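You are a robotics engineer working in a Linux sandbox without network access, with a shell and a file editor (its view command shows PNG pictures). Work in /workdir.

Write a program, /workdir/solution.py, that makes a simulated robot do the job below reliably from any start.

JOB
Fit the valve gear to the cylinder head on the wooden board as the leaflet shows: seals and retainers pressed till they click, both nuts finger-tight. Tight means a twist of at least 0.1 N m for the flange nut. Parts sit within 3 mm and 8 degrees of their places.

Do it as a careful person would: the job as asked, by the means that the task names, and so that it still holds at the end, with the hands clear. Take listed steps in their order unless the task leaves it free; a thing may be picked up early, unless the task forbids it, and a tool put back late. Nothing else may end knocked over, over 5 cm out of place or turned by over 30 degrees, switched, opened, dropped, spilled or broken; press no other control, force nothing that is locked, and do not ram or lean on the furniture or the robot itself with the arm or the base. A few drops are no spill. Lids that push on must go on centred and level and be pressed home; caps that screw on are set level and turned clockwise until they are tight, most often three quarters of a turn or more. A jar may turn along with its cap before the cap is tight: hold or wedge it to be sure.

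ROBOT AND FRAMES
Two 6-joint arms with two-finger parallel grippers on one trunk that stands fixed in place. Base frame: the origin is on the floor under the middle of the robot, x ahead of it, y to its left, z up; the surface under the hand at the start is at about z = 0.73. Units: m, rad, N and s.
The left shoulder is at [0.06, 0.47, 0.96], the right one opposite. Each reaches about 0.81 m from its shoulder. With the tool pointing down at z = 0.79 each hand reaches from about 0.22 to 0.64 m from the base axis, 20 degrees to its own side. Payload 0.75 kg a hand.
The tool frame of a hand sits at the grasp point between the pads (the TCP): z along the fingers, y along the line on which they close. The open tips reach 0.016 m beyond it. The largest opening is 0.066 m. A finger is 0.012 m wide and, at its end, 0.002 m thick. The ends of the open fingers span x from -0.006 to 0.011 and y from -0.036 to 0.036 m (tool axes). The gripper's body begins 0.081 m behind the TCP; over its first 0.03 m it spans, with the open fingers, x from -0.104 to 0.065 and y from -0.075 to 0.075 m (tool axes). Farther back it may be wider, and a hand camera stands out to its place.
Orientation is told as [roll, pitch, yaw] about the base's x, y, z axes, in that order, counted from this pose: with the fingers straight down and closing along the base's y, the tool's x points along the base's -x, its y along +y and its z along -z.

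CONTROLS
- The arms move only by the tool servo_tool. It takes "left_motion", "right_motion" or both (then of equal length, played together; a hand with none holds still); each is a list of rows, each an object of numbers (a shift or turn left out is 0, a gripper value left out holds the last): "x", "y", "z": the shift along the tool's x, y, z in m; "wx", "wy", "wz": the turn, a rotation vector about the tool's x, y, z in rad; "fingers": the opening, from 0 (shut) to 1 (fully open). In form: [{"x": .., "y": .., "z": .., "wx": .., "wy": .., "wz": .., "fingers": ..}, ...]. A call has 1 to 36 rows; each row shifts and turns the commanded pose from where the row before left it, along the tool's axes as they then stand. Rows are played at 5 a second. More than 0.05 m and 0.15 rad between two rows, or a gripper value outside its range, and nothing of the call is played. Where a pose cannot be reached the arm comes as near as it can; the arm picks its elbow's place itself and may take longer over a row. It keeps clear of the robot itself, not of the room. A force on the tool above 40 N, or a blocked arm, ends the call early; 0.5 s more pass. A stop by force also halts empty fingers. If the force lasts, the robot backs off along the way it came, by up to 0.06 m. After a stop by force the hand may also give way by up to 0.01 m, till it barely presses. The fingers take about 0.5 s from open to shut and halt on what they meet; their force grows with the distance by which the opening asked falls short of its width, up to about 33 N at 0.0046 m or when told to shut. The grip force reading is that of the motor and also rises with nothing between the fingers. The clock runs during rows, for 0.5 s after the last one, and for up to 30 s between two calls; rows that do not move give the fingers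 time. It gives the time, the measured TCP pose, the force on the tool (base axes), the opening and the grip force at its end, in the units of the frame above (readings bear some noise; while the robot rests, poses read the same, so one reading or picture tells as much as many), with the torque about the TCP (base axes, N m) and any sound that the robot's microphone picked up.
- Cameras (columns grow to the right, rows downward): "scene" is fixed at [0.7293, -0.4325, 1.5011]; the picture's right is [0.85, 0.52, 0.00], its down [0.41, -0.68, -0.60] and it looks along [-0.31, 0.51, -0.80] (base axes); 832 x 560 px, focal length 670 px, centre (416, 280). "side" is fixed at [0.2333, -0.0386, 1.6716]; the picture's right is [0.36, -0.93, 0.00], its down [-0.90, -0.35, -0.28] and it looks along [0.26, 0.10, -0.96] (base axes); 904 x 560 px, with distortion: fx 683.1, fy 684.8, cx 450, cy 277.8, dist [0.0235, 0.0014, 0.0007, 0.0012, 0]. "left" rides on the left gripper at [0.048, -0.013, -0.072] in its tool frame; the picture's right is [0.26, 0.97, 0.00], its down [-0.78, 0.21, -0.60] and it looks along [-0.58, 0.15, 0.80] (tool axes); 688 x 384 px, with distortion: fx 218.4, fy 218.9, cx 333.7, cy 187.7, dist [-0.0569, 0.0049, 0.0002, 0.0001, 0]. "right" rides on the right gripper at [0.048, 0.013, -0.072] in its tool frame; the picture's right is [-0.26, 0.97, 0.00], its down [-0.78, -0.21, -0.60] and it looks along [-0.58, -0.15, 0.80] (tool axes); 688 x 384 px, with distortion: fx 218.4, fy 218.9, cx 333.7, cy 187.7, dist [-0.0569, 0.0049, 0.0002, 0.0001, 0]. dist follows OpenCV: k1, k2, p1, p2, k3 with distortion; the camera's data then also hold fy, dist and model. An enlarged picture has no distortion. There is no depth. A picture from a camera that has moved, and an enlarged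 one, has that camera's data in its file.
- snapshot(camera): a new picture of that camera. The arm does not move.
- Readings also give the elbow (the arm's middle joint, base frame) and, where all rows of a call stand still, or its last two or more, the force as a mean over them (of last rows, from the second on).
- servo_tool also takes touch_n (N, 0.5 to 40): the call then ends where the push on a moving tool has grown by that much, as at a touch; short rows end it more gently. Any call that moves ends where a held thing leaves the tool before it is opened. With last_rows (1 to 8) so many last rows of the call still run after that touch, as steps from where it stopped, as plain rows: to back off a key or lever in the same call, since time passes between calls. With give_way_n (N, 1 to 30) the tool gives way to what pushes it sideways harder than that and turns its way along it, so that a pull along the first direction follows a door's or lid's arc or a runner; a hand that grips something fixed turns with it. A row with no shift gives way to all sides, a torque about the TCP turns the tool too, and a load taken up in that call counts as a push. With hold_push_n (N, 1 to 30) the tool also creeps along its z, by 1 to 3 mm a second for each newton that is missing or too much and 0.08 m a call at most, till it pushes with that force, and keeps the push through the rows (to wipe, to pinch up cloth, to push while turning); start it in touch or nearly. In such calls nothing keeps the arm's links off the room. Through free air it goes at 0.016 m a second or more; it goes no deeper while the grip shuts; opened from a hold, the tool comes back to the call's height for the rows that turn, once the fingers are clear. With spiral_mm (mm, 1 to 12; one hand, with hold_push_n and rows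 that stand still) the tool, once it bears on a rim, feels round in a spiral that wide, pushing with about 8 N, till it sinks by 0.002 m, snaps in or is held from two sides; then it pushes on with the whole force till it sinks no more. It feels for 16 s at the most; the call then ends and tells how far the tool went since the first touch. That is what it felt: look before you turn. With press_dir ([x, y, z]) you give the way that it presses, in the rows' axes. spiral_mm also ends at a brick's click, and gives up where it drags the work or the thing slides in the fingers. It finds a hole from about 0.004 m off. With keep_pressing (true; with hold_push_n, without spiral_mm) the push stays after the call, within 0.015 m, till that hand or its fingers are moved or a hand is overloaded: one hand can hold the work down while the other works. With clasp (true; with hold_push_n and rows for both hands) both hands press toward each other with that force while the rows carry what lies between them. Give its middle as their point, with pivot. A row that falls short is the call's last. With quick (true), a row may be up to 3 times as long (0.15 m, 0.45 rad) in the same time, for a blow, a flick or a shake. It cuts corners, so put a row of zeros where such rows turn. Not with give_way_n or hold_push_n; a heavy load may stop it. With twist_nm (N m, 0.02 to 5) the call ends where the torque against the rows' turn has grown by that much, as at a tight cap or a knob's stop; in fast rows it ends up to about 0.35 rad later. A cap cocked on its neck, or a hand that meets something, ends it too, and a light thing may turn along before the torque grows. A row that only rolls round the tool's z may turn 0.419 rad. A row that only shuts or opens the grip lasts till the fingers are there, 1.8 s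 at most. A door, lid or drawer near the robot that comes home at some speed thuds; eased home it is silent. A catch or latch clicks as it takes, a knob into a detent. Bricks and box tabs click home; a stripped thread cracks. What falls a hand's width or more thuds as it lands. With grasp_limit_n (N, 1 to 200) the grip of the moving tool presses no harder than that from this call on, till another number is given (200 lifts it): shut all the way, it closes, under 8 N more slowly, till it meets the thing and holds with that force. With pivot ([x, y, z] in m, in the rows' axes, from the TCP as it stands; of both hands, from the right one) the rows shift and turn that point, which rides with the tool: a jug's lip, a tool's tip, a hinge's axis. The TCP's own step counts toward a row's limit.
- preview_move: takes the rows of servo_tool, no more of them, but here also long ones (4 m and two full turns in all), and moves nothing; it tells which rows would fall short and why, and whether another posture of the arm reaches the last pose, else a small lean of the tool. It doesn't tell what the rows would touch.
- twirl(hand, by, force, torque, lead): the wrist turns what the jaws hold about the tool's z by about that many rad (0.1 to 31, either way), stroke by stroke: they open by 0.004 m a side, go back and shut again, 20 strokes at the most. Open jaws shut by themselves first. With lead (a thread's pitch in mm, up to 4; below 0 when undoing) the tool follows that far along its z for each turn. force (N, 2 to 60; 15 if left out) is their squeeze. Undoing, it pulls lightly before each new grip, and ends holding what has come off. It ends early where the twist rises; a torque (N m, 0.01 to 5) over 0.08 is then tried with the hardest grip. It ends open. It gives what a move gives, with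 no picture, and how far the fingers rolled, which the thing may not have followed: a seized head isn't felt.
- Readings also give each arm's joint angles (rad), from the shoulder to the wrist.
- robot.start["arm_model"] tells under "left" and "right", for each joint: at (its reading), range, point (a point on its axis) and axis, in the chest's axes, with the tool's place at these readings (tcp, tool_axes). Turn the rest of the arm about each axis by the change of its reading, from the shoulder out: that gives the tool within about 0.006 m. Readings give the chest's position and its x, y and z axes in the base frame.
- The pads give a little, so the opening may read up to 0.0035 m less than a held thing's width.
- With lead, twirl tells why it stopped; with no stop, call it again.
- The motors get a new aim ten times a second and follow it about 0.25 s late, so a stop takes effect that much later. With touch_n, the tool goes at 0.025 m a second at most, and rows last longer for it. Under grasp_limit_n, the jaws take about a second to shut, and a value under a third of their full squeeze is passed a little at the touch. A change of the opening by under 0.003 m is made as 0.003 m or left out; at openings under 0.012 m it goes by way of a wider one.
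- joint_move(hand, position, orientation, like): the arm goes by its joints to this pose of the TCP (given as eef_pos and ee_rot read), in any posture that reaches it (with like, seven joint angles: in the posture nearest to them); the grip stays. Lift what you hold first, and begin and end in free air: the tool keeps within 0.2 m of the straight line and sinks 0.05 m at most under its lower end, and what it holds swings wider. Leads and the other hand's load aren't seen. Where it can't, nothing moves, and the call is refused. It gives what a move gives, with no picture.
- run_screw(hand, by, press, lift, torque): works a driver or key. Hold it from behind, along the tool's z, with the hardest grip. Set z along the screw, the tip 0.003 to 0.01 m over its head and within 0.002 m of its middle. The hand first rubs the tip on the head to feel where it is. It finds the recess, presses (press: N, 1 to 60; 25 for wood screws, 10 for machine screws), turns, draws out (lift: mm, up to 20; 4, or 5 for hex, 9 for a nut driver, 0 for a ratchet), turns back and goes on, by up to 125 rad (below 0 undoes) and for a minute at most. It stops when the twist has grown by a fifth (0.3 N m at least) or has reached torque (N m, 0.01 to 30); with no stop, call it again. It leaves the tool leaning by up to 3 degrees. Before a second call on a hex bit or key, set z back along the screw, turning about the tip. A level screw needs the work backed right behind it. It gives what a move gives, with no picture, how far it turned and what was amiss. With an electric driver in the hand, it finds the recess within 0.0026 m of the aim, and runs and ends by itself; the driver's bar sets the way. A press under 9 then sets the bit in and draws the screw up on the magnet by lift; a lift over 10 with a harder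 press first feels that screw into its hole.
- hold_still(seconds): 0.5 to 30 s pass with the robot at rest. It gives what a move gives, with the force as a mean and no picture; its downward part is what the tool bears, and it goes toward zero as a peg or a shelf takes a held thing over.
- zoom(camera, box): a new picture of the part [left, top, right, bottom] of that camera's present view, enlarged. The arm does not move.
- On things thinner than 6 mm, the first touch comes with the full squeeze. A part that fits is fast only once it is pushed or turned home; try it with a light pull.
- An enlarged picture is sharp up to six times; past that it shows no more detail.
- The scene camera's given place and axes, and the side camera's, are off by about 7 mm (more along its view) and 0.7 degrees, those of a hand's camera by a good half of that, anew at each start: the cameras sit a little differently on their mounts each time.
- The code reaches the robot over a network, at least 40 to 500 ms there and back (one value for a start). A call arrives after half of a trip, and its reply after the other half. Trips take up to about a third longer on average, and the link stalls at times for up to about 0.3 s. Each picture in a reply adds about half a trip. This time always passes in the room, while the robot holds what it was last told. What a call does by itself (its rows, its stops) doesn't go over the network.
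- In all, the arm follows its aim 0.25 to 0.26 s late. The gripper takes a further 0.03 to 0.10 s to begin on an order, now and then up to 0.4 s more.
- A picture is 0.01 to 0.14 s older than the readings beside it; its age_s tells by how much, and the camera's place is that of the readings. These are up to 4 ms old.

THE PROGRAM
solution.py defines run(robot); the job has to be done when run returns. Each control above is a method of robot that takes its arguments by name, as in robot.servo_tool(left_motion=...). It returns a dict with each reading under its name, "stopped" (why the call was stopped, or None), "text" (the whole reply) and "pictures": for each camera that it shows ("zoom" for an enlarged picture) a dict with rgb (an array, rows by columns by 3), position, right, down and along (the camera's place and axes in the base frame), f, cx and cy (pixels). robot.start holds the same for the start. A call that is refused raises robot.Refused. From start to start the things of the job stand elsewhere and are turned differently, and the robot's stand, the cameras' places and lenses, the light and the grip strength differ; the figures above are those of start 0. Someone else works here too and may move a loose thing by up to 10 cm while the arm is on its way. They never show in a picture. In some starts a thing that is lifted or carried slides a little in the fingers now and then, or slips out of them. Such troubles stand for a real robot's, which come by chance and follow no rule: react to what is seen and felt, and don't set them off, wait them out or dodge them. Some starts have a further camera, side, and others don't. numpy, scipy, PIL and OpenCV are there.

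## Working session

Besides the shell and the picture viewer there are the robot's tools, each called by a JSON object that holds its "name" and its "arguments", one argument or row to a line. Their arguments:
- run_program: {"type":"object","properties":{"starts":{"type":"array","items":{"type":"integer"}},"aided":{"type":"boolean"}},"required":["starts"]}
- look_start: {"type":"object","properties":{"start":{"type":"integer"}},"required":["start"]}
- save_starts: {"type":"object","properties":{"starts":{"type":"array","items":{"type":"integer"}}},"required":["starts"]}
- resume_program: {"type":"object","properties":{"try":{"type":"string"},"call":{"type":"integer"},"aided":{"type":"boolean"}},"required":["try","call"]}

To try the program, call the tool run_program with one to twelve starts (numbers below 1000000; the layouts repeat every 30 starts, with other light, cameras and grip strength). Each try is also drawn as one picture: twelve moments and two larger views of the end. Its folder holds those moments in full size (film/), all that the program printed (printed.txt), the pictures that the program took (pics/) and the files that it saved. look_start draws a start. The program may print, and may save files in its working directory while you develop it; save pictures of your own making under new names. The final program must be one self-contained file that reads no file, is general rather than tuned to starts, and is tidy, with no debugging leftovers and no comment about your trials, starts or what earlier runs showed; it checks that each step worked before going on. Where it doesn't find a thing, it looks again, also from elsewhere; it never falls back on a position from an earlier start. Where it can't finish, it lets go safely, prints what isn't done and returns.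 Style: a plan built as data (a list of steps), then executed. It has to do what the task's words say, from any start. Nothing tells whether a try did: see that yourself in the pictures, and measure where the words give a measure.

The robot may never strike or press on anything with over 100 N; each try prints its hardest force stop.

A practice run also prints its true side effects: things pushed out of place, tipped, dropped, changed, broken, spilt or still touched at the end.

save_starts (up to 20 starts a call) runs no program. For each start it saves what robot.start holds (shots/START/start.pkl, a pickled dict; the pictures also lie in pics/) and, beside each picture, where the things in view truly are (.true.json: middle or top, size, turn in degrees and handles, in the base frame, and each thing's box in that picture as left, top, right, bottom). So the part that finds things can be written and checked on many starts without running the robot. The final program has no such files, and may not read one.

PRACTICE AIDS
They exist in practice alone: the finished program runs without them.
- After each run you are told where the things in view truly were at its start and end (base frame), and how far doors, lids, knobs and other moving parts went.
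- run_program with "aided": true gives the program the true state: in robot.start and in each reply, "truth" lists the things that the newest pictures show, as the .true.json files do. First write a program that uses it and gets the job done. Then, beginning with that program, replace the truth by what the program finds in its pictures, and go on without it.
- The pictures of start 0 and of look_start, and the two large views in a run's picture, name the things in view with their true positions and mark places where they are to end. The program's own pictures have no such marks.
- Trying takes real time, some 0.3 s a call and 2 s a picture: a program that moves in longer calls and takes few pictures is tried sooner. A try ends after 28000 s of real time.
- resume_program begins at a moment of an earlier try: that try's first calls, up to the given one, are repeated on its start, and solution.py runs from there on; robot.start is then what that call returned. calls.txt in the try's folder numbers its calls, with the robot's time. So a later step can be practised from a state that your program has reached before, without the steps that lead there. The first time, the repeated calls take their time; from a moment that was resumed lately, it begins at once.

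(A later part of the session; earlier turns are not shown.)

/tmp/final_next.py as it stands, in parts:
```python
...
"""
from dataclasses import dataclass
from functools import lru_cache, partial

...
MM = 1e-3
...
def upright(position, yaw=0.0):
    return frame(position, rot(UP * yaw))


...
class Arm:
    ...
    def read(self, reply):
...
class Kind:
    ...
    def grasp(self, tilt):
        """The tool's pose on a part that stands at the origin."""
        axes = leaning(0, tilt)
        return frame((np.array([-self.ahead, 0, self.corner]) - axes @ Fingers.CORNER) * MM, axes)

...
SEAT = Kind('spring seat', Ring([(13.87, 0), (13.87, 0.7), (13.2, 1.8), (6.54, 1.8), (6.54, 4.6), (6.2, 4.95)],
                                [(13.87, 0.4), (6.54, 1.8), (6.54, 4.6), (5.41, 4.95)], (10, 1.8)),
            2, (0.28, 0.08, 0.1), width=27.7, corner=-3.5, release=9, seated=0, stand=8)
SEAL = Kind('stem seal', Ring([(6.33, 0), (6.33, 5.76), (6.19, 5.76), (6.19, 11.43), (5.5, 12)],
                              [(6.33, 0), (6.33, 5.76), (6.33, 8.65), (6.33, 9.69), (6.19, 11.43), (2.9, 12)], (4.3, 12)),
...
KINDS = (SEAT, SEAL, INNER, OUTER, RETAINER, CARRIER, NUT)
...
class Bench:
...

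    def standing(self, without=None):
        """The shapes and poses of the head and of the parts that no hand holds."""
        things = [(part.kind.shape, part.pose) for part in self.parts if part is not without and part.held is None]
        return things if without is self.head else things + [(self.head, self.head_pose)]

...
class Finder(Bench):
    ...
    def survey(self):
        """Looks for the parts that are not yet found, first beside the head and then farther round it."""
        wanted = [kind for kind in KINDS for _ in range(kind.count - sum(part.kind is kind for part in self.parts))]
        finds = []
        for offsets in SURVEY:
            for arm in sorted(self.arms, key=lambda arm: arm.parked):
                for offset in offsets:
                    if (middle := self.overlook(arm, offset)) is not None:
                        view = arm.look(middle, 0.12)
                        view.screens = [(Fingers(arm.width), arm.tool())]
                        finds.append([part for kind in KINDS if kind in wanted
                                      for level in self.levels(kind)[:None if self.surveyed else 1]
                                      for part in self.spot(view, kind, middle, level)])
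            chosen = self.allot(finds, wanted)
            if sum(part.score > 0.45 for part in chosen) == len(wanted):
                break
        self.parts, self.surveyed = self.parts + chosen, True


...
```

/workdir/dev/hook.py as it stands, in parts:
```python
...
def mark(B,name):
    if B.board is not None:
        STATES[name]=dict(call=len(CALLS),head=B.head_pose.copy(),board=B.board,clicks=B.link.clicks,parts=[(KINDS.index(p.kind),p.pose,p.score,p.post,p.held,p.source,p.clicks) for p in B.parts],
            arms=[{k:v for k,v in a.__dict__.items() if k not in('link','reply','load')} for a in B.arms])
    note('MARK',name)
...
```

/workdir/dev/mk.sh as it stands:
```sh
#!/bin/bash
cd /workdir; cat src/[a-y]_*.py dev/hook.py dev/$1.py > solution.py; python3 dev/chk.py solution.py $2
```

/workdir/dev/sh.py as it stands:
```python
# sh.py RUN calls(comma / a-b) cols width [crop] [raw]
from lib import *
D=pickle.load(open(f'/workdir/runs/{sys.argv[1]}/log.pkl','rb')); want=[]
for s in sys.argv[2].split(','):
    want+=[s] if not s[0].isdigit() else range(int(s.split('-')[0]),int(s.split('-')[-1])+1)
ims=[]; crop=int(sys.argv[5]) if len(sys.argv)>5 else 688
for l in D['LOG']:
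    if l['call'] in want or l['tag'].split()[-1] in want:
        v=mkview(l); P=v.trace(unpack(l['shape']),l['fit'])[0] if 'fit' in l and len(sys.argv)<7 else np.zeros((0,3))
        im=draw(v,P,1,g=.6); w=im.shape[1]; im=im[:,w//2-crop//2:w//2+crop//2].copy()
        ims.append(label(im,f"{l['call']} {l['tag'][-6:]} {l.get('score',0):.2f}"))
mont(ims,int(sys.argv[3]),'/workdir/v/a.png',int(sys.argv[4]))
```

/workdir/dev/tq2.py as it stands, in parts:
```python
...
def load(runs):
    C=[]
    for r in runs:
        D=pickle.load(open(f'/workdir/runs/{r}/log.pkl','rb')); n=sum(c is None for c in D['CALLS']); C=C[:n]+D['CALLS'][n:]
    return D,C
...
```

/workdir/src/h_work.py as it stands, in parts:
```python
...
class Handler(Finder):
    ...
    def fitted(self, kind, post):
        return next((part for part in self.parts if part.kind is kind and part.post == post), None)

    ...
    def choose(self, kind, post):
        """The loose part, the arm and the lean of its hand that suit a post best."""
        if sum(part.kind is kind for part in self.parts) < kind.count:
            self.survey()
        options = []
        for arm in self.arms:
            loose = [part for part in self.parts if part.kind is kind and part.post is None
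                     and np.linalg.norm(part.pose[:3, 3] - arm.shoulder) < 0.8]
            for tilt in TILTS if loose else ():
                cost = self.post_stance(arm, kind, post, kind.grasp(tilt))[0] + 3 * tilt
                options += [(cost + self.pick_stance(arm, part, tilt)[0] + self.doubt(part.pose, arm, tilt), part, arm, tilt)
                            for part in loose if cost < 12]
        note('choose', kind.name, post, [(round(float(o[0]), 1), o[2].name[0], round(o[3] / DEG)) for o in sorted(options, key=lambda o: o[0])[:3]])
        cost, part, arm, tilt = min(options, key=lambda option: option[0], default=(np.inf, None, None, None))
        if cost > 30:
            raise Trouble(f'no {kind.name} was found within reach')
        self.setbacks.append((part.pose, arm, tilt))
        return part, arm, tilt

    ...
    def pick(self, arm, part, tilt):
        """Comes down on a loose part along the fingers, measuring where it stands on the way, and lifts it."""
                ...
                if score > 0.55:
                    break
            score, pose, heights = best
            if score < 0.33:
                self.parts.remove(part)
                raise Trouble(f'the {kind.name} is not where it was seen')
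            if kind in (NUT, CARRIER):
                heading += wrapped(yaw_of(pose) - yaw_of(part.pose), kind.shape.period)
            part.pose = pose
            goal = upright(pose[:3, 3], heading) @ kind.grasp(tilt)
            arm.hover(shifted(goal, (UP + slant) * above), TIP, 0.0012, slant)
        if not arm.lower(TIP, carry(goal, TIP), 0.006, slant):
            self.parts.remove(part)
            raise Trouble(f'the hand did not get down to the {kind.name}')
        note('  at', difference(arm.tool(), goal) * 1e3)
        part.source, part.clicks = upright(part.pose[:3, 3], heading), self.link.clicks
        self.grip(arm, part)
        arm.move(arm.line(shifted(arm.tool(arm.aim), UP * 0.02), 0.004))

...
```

```bash
cd /workdir && cmp solution.py /tmp/final_next.py && awk '$1>=88 && $1<=140' runs/036_start26/notes.txt | grep -v "  hover" | cut -c1-150; cd dev; python3 - <<'EOF'
import pickle,numpy as np
D=pickle.load(open('/workdir/runs/036_start26/log.pkl','rb'))
for i in range(103,112):
    n,kw,r=D['CALLS'][i]
    if n=='servo_tool': print(i+1,len(kw['left_motion']),r['t'],r['left_eef_pos'],r['left_grip_width'],r['left_grip_force'],r.get('heard'))
EOF
python3 sh.py 036_start26 92-134 4 330 460
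```

```text
  92   at [-0.1  0.4  0.2  1.8  0.5  0.1]
  94 hold 0.73 0.0266 [ 3.7  0.  14.4] [-1.5  0.5  0.4  3.6 -5.3  0.7]
  95 bring 2.5 297
  97 hold 0.63 0.0266 [ 3.5  0.1 14.7] [-0.1  0.   0.3 -0.1 -3.  -2.1]
  98 head 0.7 [-0.1 -0.2 -0.1 -0.  -0.1  0.9]
 105 FAKE high 36.059982839532154 False
 105 TROUBLE fake high
 109 hold 0.64 0.0266 [ 3.5  0.1 14.8] [-0.1  0.   0.1 -1.1 -3.8 -1.8]
 110 STOP stopped in row 11 (left hand): the held thing left the tool; the commanded pose is now the measured one
 110 HEARD thud
 110 TROUBLE the left arm was stopped: stopped in row 11 (left hand): the held thing left the tool; the commanded pose is now the measured one
 115 find head 0.66 [ 0.2  0.3 -0.   0.2  0.9 -0.6]
 125 parts [('spat', 512, 175, 729, np.float64(0.59))]
 125 choose spring seat (24.0, 0.0) [(5.2, 'l', 35), (5.3, 'l', 30), (5.3, 'r', 35)]
 129 see 0.23 8 [-12.5  -4.3  -0.8   0.7  -0.    0.1]
 130 see 0.68 0 [-2.8  0.4  0.   0.3 -1.2 -0. ]
 132 see 0.65 0 [-0.1 -0.1  0.3  0.3 -2.4 -0.3]
 139 TROUBLE the hand did not get down to the spring seat
104 1 231.4 [0.561, 0.0189, 0.8545] 0.0266 25.9 None
105 1 232.2 [0.5602, 0.0194, 0.8499] 0.0266 26.2 None
106 2 233.2 [0.5601, 0.0195, 0.8495] 0.0266 25.6 None
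107 4 234.6 [0.5595, 0.0194, 0.851] 0.0266 25.4 None
108 6 236.3 [0.5597, 0.02, 0.9257] 0.0266 25.8 None
110 23 239.8 [0.4961, 0.1142, 0.924] 0.0 20.4 thud
111 2 240.8 [0.4962, 0.1142, 0.9242] 0.0 20.2 None
112 2 241.9 [0.496, 0.1143, 0.9243] 0.033 0.1 None
```

View /workdir/v/a.png

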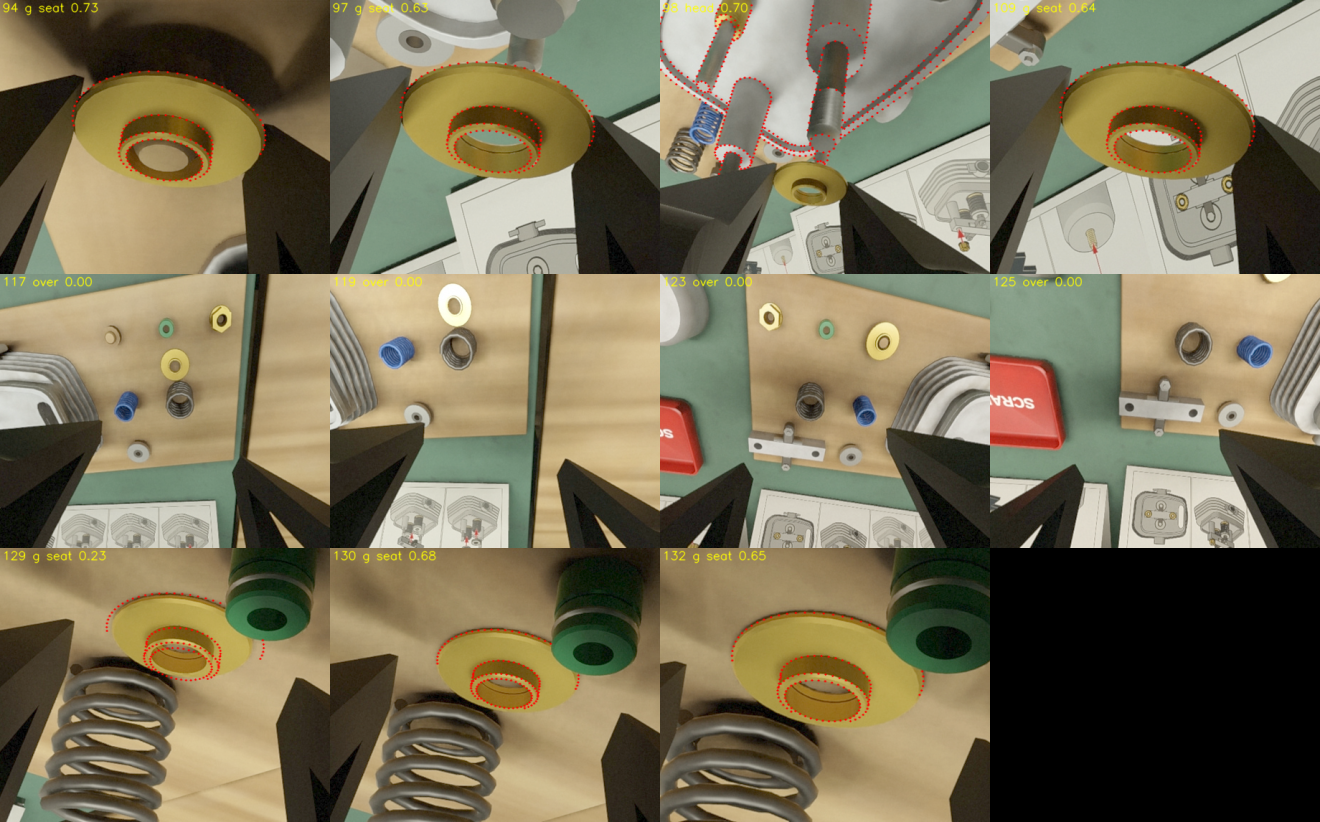

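```bash
cd /workdir && python3 - <<'EOF'
def sub(f,a,b,n=1):
    s=open(f).read(); assert s.count(a)==n,(f,a,s.count(a)); open(f,'w').write(s.replace(a,b))
sub('src/a_geo.py','from dataclasses import dataclass\n','from dataclasses import dataclass, replace\n')
sub('src/e_kit.py','width=27.7, corner=-3.5, release=9, seated=0, stand=8)\n','''width=27.7, corner=-4.3, release=9, seated=0, stand=8, ahead=1.2)
FLAT_SEAT = replace(SEAT, width=13.1, corner=1.6, ahead=1.0)  # off its peg, it can only be taken by its collar
''')
sub('src/f_cell.py','''    def standing(self, without=None):
''','''    def known(self, kind):
        return [part for part in self.parts if part.kind.name == kind.name]

    def standing(self, without=None):
''')
sub('src/g_parts.py','kind.count - sum(part.kind is kind for part in self.parts))','kind.count - len(self.known(kind)))')
sub('src/h_work.py','next((part for part in self.parts if part.kind is kind and part.post == post), None)','next((part for part in self.known(kind) if part.post == post), None)')
sub('src/h_work.py','if sum(part.kind is kind for part in self.parts) < kind.count:','if len(self.known(kind)) < kind.count:')
sub('src/h_work.py','''            loose = [part for part in self.parts if part.kind is kind and part.post is None
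                     and np.linalg.norm(part.pose[:3, 3] - arm.shoulder) < 0.8]
''','''            loose = [part for part in self.known(kind)
                     if part.post is None and np.linalg.norm(part.pose[:3, 3] - arm.shoulder) < 0.8]
''')
sub('src/h_work.py','''            part.pose = pose
            goal = upright(pose[:3, 3], heading) @ kind.grasp(tilt)
''','''            part.pose = pose
            if kind is SEAT and pose[2, 3] < self.board + kind.stand * MM / 2:
                part.kind = FLAT_SEAT
                return self.pick(arm, part, tilt)
            goal = upright(pose[:3, 3], heading) @ kind.grasp(tilt)
''')
sub('dev/hook.py','KINDS.index(p.kind)','[k.name for k in KINDS].index(p.kind.name)')
EOF
grep -n "kind is\|kind in" src/*.py | cut -c1-120; dev/final.sh; cp solution.py /tmp/final_next.py; python3 dev/rs.py 036_start26 4 e20; grep -n "MARK" runs/036_start26/notes.txt; wc -l runs/036_start26/calls.txt; head -2 runs/036_start26/calls.txt
```

```text
src/g_parts.py:166:        yaws = np.arange(0, shape.period, 0.2 * 0.012 / shape.radius) if kind in (NUT, CARRIER) else 
src/g_parts.py:174:                turns = kind.turns if kind in (INNER, OUTER) else [yaws[scores[:, i, j].argmax()]]
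src/g_parts.py:185:            views = sum(any(other.kind is part.kind and np.linalg.norm((other.pose - part.pose)[:3, 3
src/g_parts.py:194:        table = [[next((part for part in place if part.kind is kind), None) for place in places] for 
src/g_parts.py:200:        wanted = [kind for kind in KINDS for _ in range(kind.count - len(self.known(kind)))]
src/g_parts.py:209:                        finds.append([part for kind in KINDS if kind in wanted
src/h_work.py:31:                           self.headings(kind, yaw_of(part.pose), kind in (NUT, CARRIER)), self.obstacl
src/h_work.py:35:                           kind.width * MM + 0.005, self.headings(kind, yaw_of(self.head_pose), kind is
src/h_work.py:99:            if kind in (NUT, CARRIER):
src/h_work.py:102:            if kind is SEAT and pose[2, 3] < self.board + kind.stand * MM / 2:
src/h_work.py:164:        if part.kind is CARRIER and part.post is not None:
src/h_work.py:216:            for level in np.arange(NUT_HOME if kind is NUT else kind.seated, kind.entry + 3, 7):
src/i_fit.py:49:        if kind is OUTER:
src/i_fit.py:53:            if kind is CARRIER:
src/i_fit.py:73:        arm.set_fingers(0.0073 if kind is SEAL else 0.013)
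unused globals ['run']
unused attrs ['run', 'misfits', 'field']
4 fit spring seat 2 of 2 call 202
1:  56 MARK 3 fit spring seat 1 of 2
62: 202 MARK 4 fit spring seat 2 of 2
439 runs/036_start26/calls.txt
1 0.1 s zoom
2 1.3 s zoom
```

```bash
cd /workdir; ls; wc -l src/*; cat dev/e20.py; cat dev/final.sh
```

```text
dev
pics
runs
shots
solution.py
src
start0
v
  105 src/a_geo.py
  122 src/b_shape1.py
  122 src/b_shape2.py
  211 src/c_view.py
  271 src/d_arm.py
   79 src/e_kit.py
  132 src/f_cell.py
  218 src/g_parts.py
  248 src/h_work.py
  150 src/i_fit.py
   48 src/j_plan.py
 1706 total
FAKE=[None]
_thread=Fitter.thread
def thread(self,arm,axes,start):
    mode,FAKE[0]=FAKE[0],None
    if mode is None: return _thread(self,arm,axes,start)
    part=arm.load; kind=part.kind; foot=part.held[:3,3]
    self.sight_head(arm,self.place_of(part.post,kind.entry-10))
    arm.hover(self.tool_for(part,self.place_of(part.post,start),axes),foot,0.0007)
    arm.lower(foot,self.place_of(part.post,max(kind.entry-8,kind.release+3) if mode=='high' else kind.release+kind.slide-1.2),0.006,sway=0.002)
    note('FAKE',mode,self.level_of(arm.tool()@part.held),self.is_threaded(arm))
    raise Trouble('fake '+mode)
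Fitter.thread=thread
def run(robot):
    B=restore(robot,BLOB); first=int(STATE.split()[0])
    try:
        for i,step in list(enumerate(make_plan()))[first:-1]:
            mark(B,f'{i} {step.title}')
            FAKE[0]='high' if i%2 or i==14 else 'deep'
            if i==15: FAKE[0]='deep'
            if i>=14: step=Step(step.title,step.actions[:1],step.arguments)
            if not carry_out(B,step):
                note('GAVE UP'); print('GAVE UP'); break
        else: note('DONE'); print('DONE')
        carry_out(B,make_plan()[-1])
    except Exception: note(traceback.format_exc()); print(traceback.format_exc()[-600:])
    finally:
        pickle.dump(dict(LOG=LOG,CALLS=CALLS,STATES=STATES,NOTES=NOTES,start=B.link.start),open('log.pkl','wb')); open('notes.txt','w').write('\n'.join(NOTES))
#!/bin/bash
cd /workdir; cat src/[a-y]_*.py | grep -v -E '^\s*(note|keep)\(' | python3 -c "import sys; print(sys.stdin.read().rstrip())" > solution.py; python3 dev/chk.py solution.py u
```

```bash
cd /workdir; cat src/j_plan.py; cat src/i_fit.py
```

```text
# ---------------------------------------------------------------- the plan

@dataclass(frozen=True)
class Step:
    title: str
    actions: tuple
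    arguments: tuple = ()


def make_plan():
    """Getting ready, the leaflet's steps in their order, and clearing the hands."""
    plan = [Step('find the cylinder head', (Fitter.find_head, Fitter.calibrate)),
            Step('measure the left fingers', (Fitter.find_fingers,), (0,)),
            Step('measure the right fingers', (Fitter.find_fingers,), (1,))]
    put, click, screw = (Fitter.fit,), (Fitter.fit, Fitter.press), (Fitter.fit, Fitter.tighten)
    for kind, posts, actions in ((SEAT, Head.STEMS, put), (SEAL, Head.STEMS, click), (INNER, Head.STEMS, put),
                                 (OUTER, Head.STEMS, put), (RETAINER, Head.STEMS, click), (CARRIER, [(0.0, 0.0)], put),
                                 (NUT, Head.STUDS, screw)):
        plan += [Step(f'fit {kind.name} {number} of {kind.count}', actions, (kind, post))
                 for number, post in enumerate(posts[::-1], 1)]
    return plan + [Step('take the hands clear', (Fitter.withdraw,))]


def carry_out(fitter, step):
    """Tries a step till it has worked, putting things in order after each failure. Tells whether it did."""
    fitter.setbacks = []
    for attempt in range(TRIES):
        try:
            if attempt:
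                fitter.recover()
            for action in step.actions:
                action(fitter, *step.arguments)
            return True
        except (Trouble, ValueError, cv2.error) as trouble:
            note('TROUBLE', trouble)
            print(f'{step.title}: {trouble}')
    return False


def run(robot):
    fitter, plan = Fitter(robot), make_plan()
    while plan and carry_out(fitter, plan[0]):
        plan.pop(0)
    if len(plan) > 1:
        carry_out(fitter, Step('let go', (Fitter.recover,)))
        if carry_out(fitter, plan[-1]):
            plan.pop()
    print('Not done: ' + ', '.join(step.title for step in plan) if plan else 'The valve gear is fitted.')
class Fitter(Handler):
    """The work on the head."""

    def fit(self, kind, post):
        """Puts a part on its post, unless one sits there already."""
        part = self.fitted(kind, post)
        if part is not None and self.inspect(part):
            return
        if part in self.parts:
            arm = self.regrip(part)
            axes, start = arm.tool()[:3, :3], self.level_of(part.pose) + 4
        else:
            part, arm, tilt = self.choose(kind, post)
            self.pick(arm, part, tilt)
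            part.post = post
            axes, start = self.bring(arm), kind.entry + 4
        self.thread(arm, axes, start)
        self.let_go(arm)
        self.rise_to(arm, max(kind.seated + kind.shape.height / MM + 8, 35))
        self.sight_head(arm, self.place_of(post, 30))
        score, pose = self.find_on_post(arm, part, kind.seated)
        if score > 0.35 and self.is_seated(kind, pose):
            part.pose = pose
        elif not self.inspect(part):
            raise Trouble(f'the {kind.name} is not seen in its place')

    def bring(self, arm):
        """Takes the held part over its post. Gives the tool's axes that suit its way down, as it lies in the fingers."""
        part, axes = arm.load, None
        for _ in range(3):
            grasp = inverse(part.held)
            grasp = upright([0, 0, 0], np.arctan2(grasp[0, 1], grasp[1, 1])) @ grasp
            cost, heading = self.post_stance(arm, part.kind, part.post, grasp)
            note('bring', round(cost, 1), round(heading / DEG) % 360)
            if cost > 12:
                raise Trouble(f'the {part.kind.name} lies badly in the fingers')
            axes, before = rot(UP * heading) @ grasp[:3, :3], part.held
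            self.travel(arm, self.tool_for(part, self.place_of(part.post, part.kind.entry + 16), axes))
            self.check_hold(arm)
            if before[:3, 2] @ part.held[:3, 2] > np.cos(4 * DEG):
                break
        return axes

    def thread(self, arm, axes, start):
        """Lowers the held part along its post, lifting it and aiming anew where it sticks."""
        part, kind, post = arm.load, arm.load.kind, arm.load.post
        outward = unit((self.place_of(post, 0) - arm.shoulder) * [1, 1, 0])
        off_centre = np.zeros(3)
        if kind is OUTER:
            off_centre[:2] = 0.7 * (carry(self.fitted(INNER, post).pose, INNER.shape.middle) - self.place_of(post, 0))[:2]
        for attempt, (ahead, aside) in enumerate(AIMS):
            self.sight_head(arm, self.place_of(post, kind.entry - 10))
            if kind is CARRIER:
                off_centre = self.head_pose[:3, 1] * (0, 1.2, -1.2)[attempt % 3] * MM
            foot, aim = part.held[:3, 3], off_centre + (ahead * outward + aside * np.cross(UP, outward)) * MM
            arm.hover(self.tool_for(part, self.place_of(post, start) + aim, axes), foot, 0.0007)
            arm.lower(foot, self.place_of(post, kind.release) + aim, 0.006, sway=0.002)
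            self.check_hold(arm)
            note('down', self.is_threaded(arm), (inverse(self.head_pose) @ arm.tool() @ part.held)[:3, 3] * 1e3, 'lag', round(arm.lag(foot) * 1e3, 1))
            if self.is_threaded(arm):
                return
            start = min(self.level_of(arm.tool() @ part.held), kind.entry) + 4
            arm.press(0, foot)
        raise Trouble(f'the {kind.name} does not go down its post')

    def press(self, kind, post):
        """Presses a part home, a fingertip on each side of the stem, till it clicks."""
        part, (arm, tilt, heading) = self.fitted(kind, post), self.stand_by(kind, post)
        axes, top = leaning(heading, tilt), self.level_of(part.pose) + kind.shape.height / MM
        self.travel(arm, frame(self.place_of(post, top + 16) - axes @ TIP, axes), 0.02)
        self.sight_head(arm, self.place_of(post, 30))
        arm.hover(frame(self.place_of(post, top + 5) - axes @ TIP, axes), TIP, 0.001)
        arm.set_fingers(0.0073 if kind is SEAL else 0.013)
        if arm.lower(TIP, self.place_of(post, top - 3), 0.003):
            raise Trouble(f'the fingers missed the {kind.name}')
        note('touch', (arm.place(TIP) - self.place_of(post, top)) * 1e3, arm.width)
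        for force in range(8, 45, 4):
            if not arm.press(force, TIP) or self.link.clicks > part.clicks:
                break
            note('press', force, (arm.place(TIP) - self.place_of(post, top)) * 1e3, arm.reply.get(arm.name + '_mean force'))
        note('pressed', force, (arm.place(TIP) - self.place_of(post, top)) * 1e3, arm.reply.get(arm.name + '_mean force'))
        arm.press(0, TIP)
        self.rise_to(arm, top + 10)
        arm.set_fingers(0.02)
        if self.link.clicks == part.clicks:
            raise Trouble(f'the {kind.name} did not click')

    def tighten(self, kind, post):
        """Runs a nut down in strokes about its own axis, till it stays behind the twisting fingers."""
        nut, tilt, opening, anchor = self.fitted(kind, post), 35 * DEG, 0.026, self.place_of(post, 0)
        arm = min(self.arms, key=lambda arm: np.linalg.norm(anchor - arm.shoulder))
        middle = arm.heading_to(anchor)
        self.travel(arm, upright(nut.pose[:3, 3] + UP * 0.02, middle + 30 * DEG) @ kind.grasp(tilt), opening)
        friction, twist, near, slips = 0.0, 0.0, False, 0
        for stroke in range(70):
            self.sight_head(arm, nut.pose[:3, 3])
            if near or stroke % 3 == 0:
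                slip = self.sight_nut(arm, nut)
                note('nut', stroke, round(self.level_of(nut.pose), 1), 'slipped', round(slip / DEG), 'twist', round(twist, 2))
                if near and slip > 10 * DEG and twist > 0.12:
                    slips += 1
                    if twist > 0.24 or slips == 3:
                        return
                near = self.level_of(nut.pose) < NUT_HOME + 1.3
            heading = middle + 15 * DEG + wrapped(yaw_of(nut.pose) + 15 * DEG - middle, kind.shape.period)
            goal = upright(nut.pose[:3, 3], heading) @ kind.grasp(tilt)
            if stroke == 0:
                arm.hover(shifted(goal, UP * 0.011), TIP, 0.001)
                arm.lower(TIP, carry(goal, TIP), 0.005)
            arm.hover(goal, TIP, 0.0012)
            arm.set_fingers(0)
            if arm.width < kind.width * MM - 0.004:
                raise Trouble('the fingers missed the nut')
            # The loose head follows the hand, so each stroke steers it back to where it stood.
            pull = np.r_[np.clip(0.6 * (anchor - self.place_of(post, 0))[:2], -0.003, 0.003), -0.002]
            turn = min(40 * DEG, heading - middle + 42 * DEG) if near else heading - middle + 30 * DEG
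            turn, twist = self.turn_nut(arm, nut, turn, pull, 4 if near else 1, friction)
            arm.set_fingers(opening)
            arm.move(arm.arc(nut.pose[:3, 3], turn if near else kind.shape.period))
            friction = abs(arm.twist())
        raise Trouble('the nut does not come tight')

    def sight_nut(self, arm, nut):
        """Measures a nut on its stud anew. Gives how far it has turned less than was thought."""
        prior = upright(self.place_of(nut.post, self.level_of(nut.pose)), yaw_of(nut.pose))
        score, pose = self.sight(arm, nut, prior, 0.003, [0.001, 0.001, 0.002, 0.02, 0.02, 0.3], NUT.turns)
        if score < 0.3:
            raise Trouble('the nut is not seen on its stud')
        nut.pose = upright(pose[:3, 3], yaw_of(pose))
        return (yaw_of(pose) - yaw_of(prior) + 10 * DEG) % NUT.shape.period - 10 * DEG

    def turn_nut(self, arm, nut, angle, shift, stages, friction):
        """Turns the gripped nut clockwise, stopping once it has resisted twice. Gives the turn and the highest twist."""
        centre, start, twists = nut.pose[:3, 3], arm.tool(), []
        while len(twists) < stages and sum(twist > 0.15 for twist in twists) < 2:
            arm.follow(arm.rows(arm.arc(centre + shift * len(twists) / stages, -angle / stages, shift / stages)) + [STILL])
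            twists.append(arm.twist() - friction)
        turn = -difference(arm.tool(), start)[5]
        note('turn', round(turn / DEG), np.array(twists) * 100, arm.width, (arm.tool() @ inverse(start) @ nut.pose - nut.pose)[:3, 3] * 1e3, 'pull', shift * 1e3)
        nut.pose = upright(centre - UP * PITCH * turn / (2 * np.pi), yaw_of(nut.pose) - turn)
        return turn, max(twists)

    def withdraw(self):
        """Takes both hands aside, empty."""
        for arm in self.arms:
            if arm.load is not None:
                self.put_back(arm)
            self.clear(arm)
```

{"name": "resume_program", "arguments": {
  "try": "036_start26",
  "call": 202
}}

```text
start 26: the program ran to its end; ended at 1490 s after 594 calls; force stops 1, the hardest at 47 N; side effects: none; picture: runs/037_start26/film.png
truly, at the start (base frame, m): spring seat middle [0.479, 0.127, 0.752], turned -90.0 degrees; inner valve spring middle [0.536, 0.127, 0.759], turned -90.0 degrees; outer valve spring middle [0.536, 0.18, 0.759], turned -90.0 degrees; spring seat middle [0.479, -0.097, 0.752], turned -90.0 degrees; inner valve spring middle [0.536, -0.097, 0.759], turned -90.0 degrees; outer valve spring middle [0.536, -0.15, 0.759], turned -90.0 degrees; rocker carrier middle [0.595, -0.168, 0.751], turned -90.0 degrees; stem seal middle [0.479, 0.175, 0.748], turned -90.0 degrees; spring retainer middle [0.597, 0.123, 0.748], turned -90.0 degrees; flange nut middle [0.479, 0.22, 0.748], turned -90.0 degrees; stem seal middle [0.479, -0.145, 0.748], turned -90.0 degrees; spring retainer middle [0.597, -0.093, 0.748], turned -90.0 degrees; flange nut middle [0.479, -0.19, 0.748], turned -90.0 degrees; lapped cylinder head middle [0.541, 0.016, 0.806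], turned -90.0 degrees; parts board middle [0.539, 0.015, 0.742], turned -90.0 degrees; float bowl middle [0.482, -0.27, 0.752], turned -90.0 degrees
truly, at the end (base frame, m): spring seat middle [0.514, 0.017, 0.8], turned -55.0 degrees; inner valve spring middle [0.514, 0.016, 0.817], turned -60.0 degrees; outer valve spring middle [0.568, 0.177, 0.755], turned -99.0 degrees; spring seat middle [0.562, 0.016, 0.8], turned -148.0 degrees; inner valve spring middle [0.562, 0.017, 0.817], turned -122.0 degrees; outer valve spring middle [0.561, 0.018, 0.817], turned -121.0 degrees; rocker carrier middle [0.595, -0.168, 0.751], turned -90.0 degrees; stem seal middle [0.515, 0.016, 0.814], turned -139.0 degrees; spring retainer middle [0.597, 0.123, 0.748], turned -90.0 degrees; flange nut middle [0.479, 0.221, 0.748], turned -96.0 degrees; stem seal middle [0.563, 0.017, 0.814], turned -138.0 degrees; spring retainer middle [0.597, -0.093, 0.748], turned -90.0 degrees; flange nut middle [0.479, -0.19, 0.748], turned -90.0 degrees; jet baffle middle [0.467, -0.34, 0.735], turned -90.0 degrees; float bowl middle [0.482, -0.27, 0.752], turned -90.0 degrees; bowl nut middle [0.527, -0.335, 0.737], turned -90.0 degrees
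fit spring seat 2 of 2: the spring seat is not where it was seen
fit spring seat 2 of 2: fake deep
fit stem seal 1 of 2: fake high
fit stem seal 2 of 2: fake deep
fit inner spring 1 of 2: fake high
fit inner spring 2 of 2: fake deep
fit outer spring 1 of 2: the outer spring is not where it was seen
fit outer spring 1 of 2: the outer spring is not where it was seen
fit outer spring 1 of 2: the outer spring is not where it was seen
fit outer spring 1 of 2: fake high
fit outer spring 1 of 2: the outer spring is not where it was seen
fit outer spring 2 of 2: no outer spring was found within reach
fit outer spring 2 of 2: no outer spring was found within reach
fit outer spring 2 of 2: no outer spring was found within reach
fit outer spring 2 of 2: no outer spring was found within reach
fit outer spring 2 of 2: no outer spring was found within reach
fit outer spring 2 of 2: no outer spring was found within reach
GAVE UP
```

```bash
cd /workdir; cat src/h_work.py; cat src/e_kit.py
```

```text
# ---------------------------------------------------------------- handling the parts

class Handler(Finder):
    """Picks parts up and watches them in the fingers and on the head."""

    def sight(self, arm, part, pose, span, spread, turns=(0.0,), level=False):
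        """Looks for a part within span of a pose. Gives how sure the find is, and its pose."""
        shape = part.kind.shape
        view = self.view(arm, carry(pose, shape.middle), max(shape.radius, shape.height / 2) * 1.15 + span, part)
        guesses = [pose @ upright([0, 0, 0], turn) for turn in turns]
        fits = [refine([view], shape, guess, guess, spread, (7, 5, 3, 2, 2)) for guess in guesses]
        fits += [locate([view], shape, [guess], span, spread, 0.0003, level) for guess in guesses]
        score, found = 0.0, pose
        for _, fit in sorted(fits, key=sureness, reverse=True):
            prior = pose @ upright([0, 0, 0], yaw_of(inverse(pose) @ fit))
            score, found = max((score, found), polish([view], shape, fit, prior, spread), key=sureness)
            if score > 0.55:
                break
        score *= min(1.0, 0.2 + 3 * float(part.kind.likeness(view.colour(carry(found, shape.face)))))
        score *= min(1.0, 4 * share_seen(shape, found, view.eye, view.screens))
        keep(part.kind.name, view, shape=shape, fit=found, score=score, prior=pose, screens=view.screens)
        return score, found

    def headings(self, kind, yaw, keyed):
        period = kind.shape.period if keyed else 6 * DEG
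        return yaw + np.arange(period / 2, 2 * np.pi, period)

    def pick_stance(self, arm, part, tilt):
        kind = part.kind
        return self.stance(arm, kind.grasp(tilt), part.pose[:3, 3], 0.04, kind.width * MM + 0.012,
                           self.headings(kind, yaw_of(part.pose), kind in (NUT, CARRIER)), self.obstacles(part))

    def post_stance(self, arm, kind, post, grasp):
        return self.stance(arm, grasp, self.place_of(post, kind.release), (kind.entry + 16 - kind.release) * MM,
                           kind.width * MM + 0.005, self.headings(kind, yaw_of(self.head_pose), kind is CARRIER),
                           self.obstacles(self.fitted(kind, post)))

    def fitted(self, kind, post):
        return next((part for part in self.known(kind) if part.post == post), None)

    def doubt(self, pose, arm, tilt):
        """What speaks against trying again in a way that has failed."""
        return sum(1 + (a is arm) * (0.5 + 1.5 * (t == tilt)) for p, a, t in self.setbacks if apart(p, pose) < 0.01)

    def choose(self, kind, post):
        """The loose part, the arm and the lean of its hand that suit a post best."""
        if len(self.known(kind)) < kind.count:
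            self.survey()
        options = []
        for arm in self.arms:
            loose = [part for part in self.known(kind)
                     if part.post is None and np.linalg.norm(part.pose[:3, 3] - arm.shoulder) < 0.8]
            for tilt in TILTS if loose else ():
                cost = self.post_stance(arm, kind, post, kind.grasp(tilt))[0] + 3 * tilt
                options += [(cost + self.pick_stance(arm, part, tilt)[0] + self.doubt(part.pose, arm, tilt), part, arm, tilt)
                            for part in loose if cost < 12]
        note('choose', kind.name, post, [(round(float(o[0]), 1), o[2].name[0], round(o[3] / DEG)) for o in sorted(options, key=lambda o: o[0])[:3]])
        cost, part, arm, tilt = min(options, key=lambda option: option[0], default=(np.inf, None, None, None))
        if cost > 30:
            raise Trouble(f'no {kind.name} was found within reach')
        self.setbacks.append((part.pose, arm, tilt))
        return part, arm, tilt

    def stand_by(self, kind, post):
        """The arm, the lean of its hand and the heading that suit work on a part on its post best."""
        place, options = frame(self.place_of(post, 0)), []
        for arm in self.arms:
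            for tilt in TILTS[1:]:
                cost, heading = self.post_stance(arm, kind, post, kind.grasp(tilt))
                options.append((cost + 3 * tilt + arm.parked + self.doubt(place, arm, tilt), arm, tilt, heading))
        cost, arm, tilt, heading = min(options, key=lambda option: option[0])
        if cost > 30:
            raise Trouble(f'the {kind.name} is out of reach')
        self.setbacks.append((place, arm, tilt))
        return arm, tilt, heading

    def pick(self, arm, part, tilt):
        """Comes down on a loose part along the fingers, measuring where it stands on the way, and lifts it."""
        kind = part.kind
        heading = self.pick_stance(arm, part, tilt)[1]
        above = kind.shape.height - kind.corner * MM + 0.004
        slant = rot(UP * heading) @ [-0.8 * np.tan(tilt), 0, 0]
        self.travel(arm, upright(part.pose[:3, 3] + (UP + slant) * (above + 0.015), heading) @ kind.grasp(tilt),
                    kind.width * MM + 0.012, slant)
        heights = self.levels(kind)
        for span, turns in ((0.01, kind.turns), (0.003, (0.0,))):
            best = (0.0, None, None)
            for height in heights:
                prior = upright(np.r_[part.pose[:2, 3], height], yaw_of(part.pose))
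                score, pose = self.sight(arm, part, prior, span, [0.004, 0.004, 0.0007, 0.005, 0.005, 0.2], turns, True)
                note('see', round(score, 2), round((height - self.board) * 1e3), difference(pose, prior) * 1e3)
                best = max(best, (score, pose, [height]), key=sureness)
                if score > 0.55:
                    break
            score, pose, heights = best
            if score < 0.33:
                self.parts.remove(part)
                raise Trouble(f'the {kind.name} is not where it was seen')
            if kind in (NUT, CARRIER):
                heading += wrapped(yaw_of(pose) - yaw_of(part.pose), kind.shape.period)
            part.pose = pose
            if kind is SEAT and pose[2, 3] < self.board + kind.stand * MM / 2:
                part.kind = FLAT_SEAT
                return self.pick(arm, part, tilt)
            goal = upright(pose[:3, 3], heading) @ kind.grasp(tilt)
            arm.hover(shifted(goal, (UP + slant) * above), TIP, 0.0012, slant)
        if not arm.lower(TIP, carry(goal, TIP), 0.006, slant):
            self.parts.remove(part)
            raise Trouble(f'the hand did not get down to the {kind.name}')
        note('  at', difference(arm.tool(), goal) * 1e3)
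        part.source, part.clicks = upright(part.pose[:3, 3], heading), self.link.clicks
        self.grip(arm, part)
        arm.move(arm.line(shifted(arm.tool(arm.aim), UP * 0.02), 0.004))

    def regrip(self, part):
        """Takes hold of a part that hangs on its post. Gives the arm."""
        kind = part.kind
        arm, tilt, heading = self.stand_by(kind, part.post)
        above = UP * (kind.shape.height - kind.corner * MM + 0.005)
        self.travel(arm, upright(part.pose[:3, 3] + above, heading) @ kind.grasp(tilt), kind.width * MM + 0.008)
        self.sight_head(arm, part.pose[:3, 3])
        goal = upright(part.pose[:3, 3], heading) @ kind.grasp(tilt)
        arm.hover(shifted(goal, above), TIP, 0.001)
        arm.lower(TIP, carry(goal, TIP), 0.006)
        self.grip(arm, part)
        return arm

    def grip(self, arm, part):
        arm.set_fingers(0)
        arm.load, part.held = part, inverse(arm.tool()) @ part.pose
        self.check_hold(arm)

    def holds(self, arm):
        return abs(arm.width - arm.load.kind.width * MM + 0.001) < 0.004

    def check_hold(self, arm):
        """Measures how the part lies in the fingers."""
        part = arm.load
        if not self.holds(arm):
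            raise Trouble(f'the {part.kind.name} is not in the fingers')
        score, pose = self.sight(arm, part, arm.tool() @ part.held, 0.003, [0.001] * 3 + [0.05] * 3)
        if score < 0.36:
            wider = self.sight(arm, part, arm.tool() @ part.held, 0.008, [0.003] * 3 + [0.2] * 3)
            score, pose = max((score, pose), wider, key=sureness)
        held = inverse(arm.tool()) @ pose
        note('hold', round(score, 2), arm.width, held[:3, 3] * 1e3, difference(held, part.held) * 1e3)
        if score > 0.27:
            part.held = held

    def is_threaded(self, arm):
        """Whether the held part is so far down its post that it may be let go."""
        part, pose = arm.load, arm.tool() @ arm.load.held
        return (part.post is not None and self.level_of(pose) < part.kind.release + part.kind.slide
                and apart(pose, frame(self.place_of(part.post, 0))) < 0.008)

    def let_go(self, arm):
        part, arm.load = arm.load, None
        part.pose, part.held = arm.tool() @ part.held, None
        arm.set_fingers(part.kind.width * MM + 0.006)

    def tool_for(self, part, place, axes):
        """The tool's pose, near these axes, that has the held part stand upright at a place."""
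        axes = rot(np.cross(axes @ part.held[:3, 2], UP)) @ axes
        if part.kind is CARRIER and part.post is not None:
            axes = rot(UP * wrapped(yaw_of(self.head_pose) - yaw_of(axes @ part.held[:3, :3]), np.pi)) @ axes
        return frame(place - axes @ part.held[:3, 3], axes)

    def put_back(self, arm):
        """Sets the held part down where it was taken from, as nearly upright as the arm can."""
        self.lift(arm)
        self.check_hold(arm)
        part = arm.load
        part.post, place = None, part.source[:3, 3]
        level = self.tool_for(part, place, leaning(yaw_of(part.source), 30 * DEG))
        for lean in sorted(range(-90, 91, 5), key=abs):
            tool = turned(level, place, lean * DEG * level[:3, 1])
            reached = all(arm.posture(shifted(tool, UP * rise)) is not None for rise in (-0.008, 0.04))
            if reached and -tool[2, 2] > np.cos(50 * DEG):
                break
        else:
            raise Trouble(f'there is no way to put the {part.kind.name} back')
        self.travel(arm, shifted(tool, UP * 0.025))
        arm.hover(shifted(tool, UP * 0.012), part.held[:3, 3], 0.0007)
        arm.lower(part.held[:3, 3], place, 0.006, sway=0.002)
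        self.let_go(arm)
        part.pose = upright(place, yaw_of(part.pose))

    def lookouts(self, part):
        """The arms and the joint angles from which most of a part on the head shows."""
        pose, options = upright(self.place_of(part.post, part.kind.seated), yaw_of(part.pose)), []
        for arm in self.arms:
            for swivel, tilt in grid(range(-45, 46, 15), (20, 35)):
                q = self.station(arm, pose[:3, 3], swivel, tilt, 0, (120 - part.kind.seated) / np.cos(tilt * DEG))
                if q is not None:
                    share = share_seen(part.kind.shape, pose, arm.camera(q)[:3, 3], self.standing(part))
                    options.append((share + 0.1 * (tilt > 30) - 0.15 * arm.parked, arm, q))
        options.sort(key=lambda option: -option[0])
        return [(arm, q) for _, arm, q in options[:5:4]]

    def find_on_post(self, arm, part, level):
        """Looks for a part near a height on its post, and tells whether it is there."""
        prior = upright(self.place_of(part.post, level), yaw_of(part.pose))
        score, pose = self.sight(arm, part, prior, 0.005, [0.001, 0.001, 0.004, 0.05, 0.05, 0.3], part.kind.turns)
        note('on post', round(score, 2), (inverse(self.head_pose) @ pose)[:3, 3] * 1e3, rotvec(pose[:3, :3])[:2] * 1e3)
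        return score * (apart(pose, prior) < 0.003), pose

    def is_seated(self, kind, pose):
        return self.level_of(pose) < kind.seated + 2.2 and pose[2, 2] > np.cos(7 * DEG)

    def inspect(self, part):
        """Looks along a part's post from where it shows best. Tells whether the part is seated; forgets it if it is not there."""
        kind, best = part.kind, (0.0, None)
        for arm, q in self.lookouts(part):
            self.travel(arm, arm.tool(q), WIDE)
            self.sight_head(arm, self.place_of(part.post, 30))
            for level in np.arange(NUT_HOME if kind is NUT else kind.seated, kind.entry + 3, 7):
                best = max(best, self.find_on_post(arm, part, level), key=sureness)
                if best[0] > 0.45:
                    break
            if best[0] > 0.3:
                part.pose = best[1]
                return self.is_seated(kind, part.pose)
        self.parts.remove(part)
        return False

    def recover(self):
        """Empties the hands, takes them out of the work and makes sure of the head."""
        for arm in self.arms:
            if arm.load is not None:
                arm.set_fingers(0)
                if not self.holds(arm) or self.is_threaded(arm):
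                    part = arm.load
                    self.let_go(arm)
                    if part.post is None:
                        self.parts.remove(part)
            elif not arm.parked:
                arm.set_fingers(arm.width + 0.008)
            if not arm.parked:
                arm.press(0, TIP)
            if arm.load is not None:
                self.put_back(arm)
        if self.board is not None:
            before = self.head_pose
            self.find_head()
            if apart(before, self.head_pose) > 0.015:  # its board may have taken the loose parts along
                self.parts = [part for part in self.parts if part.post is not None]


# ---------------------------------------------------------------- the kit (sizes in mm)

@dataclass(eq=False)
class Kind:
    name: str
    shape: Shape
    count: int
    tint: tuple         # how warm, how green and how bright it is
    width: float        # across the grip
    corner: float       # of the fingertips, above its foot
    release: float      # height of its foot above the deck where it is let go
    seated: float       # the same where it belongs
    stand: float = 0.0  # height of its foot above the board where it lies ready
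    ahead: float = 2.0  # of its middle, before the corner of the fingertips
    entry: float = 46.0  # height of its post
    fullest: float = 1.6  # how much fuller than its tint it may look
    slide: float = 1.2  # how far above its release it may stick and still slide home by itself

    @property
    def turns(self):
        """The turns about its axis at which it is worth looking for."""
        count = {INNER: 8, OUTER: 8, NUT: 4}.get(self, 1)
        return self.shape.period * np.arange(count) / count

    def grasp(self, tilt):
        """The tool's pose on a part that stands at the origin."""
        axes = leaning(0, tilt)
        return frame((np.array([-self.ahead, 0, self.corner]) - axes @ Fingers.CORNER) * MM, axes)

    def likeness(self, rgb):
        """How well colours suit it; a fuller shade of its own hue does too."""
        total = rgb.sum(-1) + 20
        red, green, blue = np.moveaxis(rgb, -1, 0) / total
        hue = np.stack([red - blue, (2 * green - red - blue) / 1.73], -1) / [0.11, 0.045]
        own = np.array(self.tint[:2]) / [0.11, 0.045]
        gap = hue - own * np.clip(hue @ own / (own @ own), 1, self.fullest)[..., None]
        return np.exp(-0.5 * (np.square(gap).sum(-1) + ((np.log(total / 330) - self.tint[2]) / 0.6) ** 2)).astype(np.float32)


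SEAT = Kind('spring seat', Ring([(13.87, 0), (13.87, 0.7), (13.2, 1.8), (6.54, 1.8), (6.54, 4.6), (6.2, 4.95)],
                                [(13.87, 0.4), (6.54, 1.8), (6.54, 4.6), (5.41, 4.95)], (10, 1.8)),
            2, (0.28, 0.08, 0.1), width=27.7, corner=-4.3, release=9, seated=0, stand=8, ahead=1.2)
FLAT_SEAT = replace(SEAT, width=13.1, corner=1.6, ahead=1.0)  # off its peg, it can only be taken by its collar
SEAL = Kind('stem seal', Ring([(6.33, 0), (6.33, 5.76), (6.19, 5.76), (6.19, 11.43), (5.5, 12)],
                              [(6.33, 0), (6.33, 5.76), (6.33, 8.65), (6.33, 9.69), (6.19, 11.43), (2.9, 12)], (4.3, 12)),
            2, (-0.005, 0.17, -0.45), width=12.6, corner=4, release=15, seated=11, fullest=2.3)
INNER = Kind('inner spring', Spring(8.41, 1.0, (0, 0.75, 7.25, 8), (1, 2.2, 31.8, 33)),
             2, (-0.24, -0.065, -0.4), width=18.8, corner=20, release=3.3, seated=1.8, slide=15)
OUTER = Kind('outer spring', Spring(12.0, 1.5, (0, 0.75, 5.25, 6), (1.5, 3.3, 30.7, 32.5)),
             2, (0.11, 0.01, -0.6), width=27, corner=20, release=3.3, seated=1.8, slide=15)
RETAINER = Kind('retainer', Ring([(6, 0), (6, 5.82), (13.5, 5.82), (13.5, 10.89), (13.02, 11.5)],
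                                 [(13.5, 5.82), (13.5, 10.89), (13.02, 11.5), (5.69, 11.5), (2.98, 11.5)], (9.5, 11.5)),
                2, (0.04, 0.01, 0.3), width=27, corner=4, release=32.7, seated=32)
CARRIER = Kind('rocker carrier', Carrier(), 1, (0.04, 0.01, 0.3), width=18, corner=5, release=41, seated=40, ahead=24, entry=72)
NUT = Kind('flange nut', Nut(), 2, (0.31, 0.07, -0.2), width=14.1, corner=5, release=67, seated=65.3, entry=72)
KINDS = (SEAT, SEAL, INNER, OUTER, RETAINER, CARRIER, NUT)
NUT_HOME, PITCH = 58.1, 1.25 * MM
TIP = Fingers.CORNER * MM
TILTS = np.array([25, 30, 35, 40]) * DEG
TRIES = 6
TABLE_MIDDLE = np.array([0.53, 0, TABLE + BOARD + Head.HEIGHT * MM])  # at the height of the head's deck
STATIONS = ((0, 15, 0, 150), (0, 32, 0, 115), (-30, 40, 0, 120), (30, 40, 0, 120), (15, 25, 25, 130),
            (-15, 25, -25, 130), (-35, 50, 0, 150), (25, 50, 0, 150), (0, 8, 0, 180))
SURVEY = (((0, 0.15), (0.05, 0.19)), ((-0.1, 0.08), (-0.06, 0.27), (0.08, 0.08)), ((-0.18, 0.02), (-0.18, 0.18), (0.06, 0.3)))
AIMS = ((-0.2, 0), (-0.5, 0), (0.4, 0), (-1.1, 0), (-0.3, 0.9), (-0.3, -0.9), (1.1, 0), (-0.2, 0), (-1.8, 0),
        (0.7, 1.5), (0.7, -1.5), (-1.1, 1.5), (-1.1, -1.5), (1.8, 0))


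@dataclass(eq=False)
class Part:
    kind: Kind
    pose: np.ndarray
    score: float = 0.0
    post: tuple = None       # where on the head it goes, once it has been picked up
    held: np.ndarray = None  # its pose in the frame of the tool that holds it
    source: np.ndarray = None  # the pose that it was picked up from
    clicks: int = 0          # how many clicks had been heard by then
```

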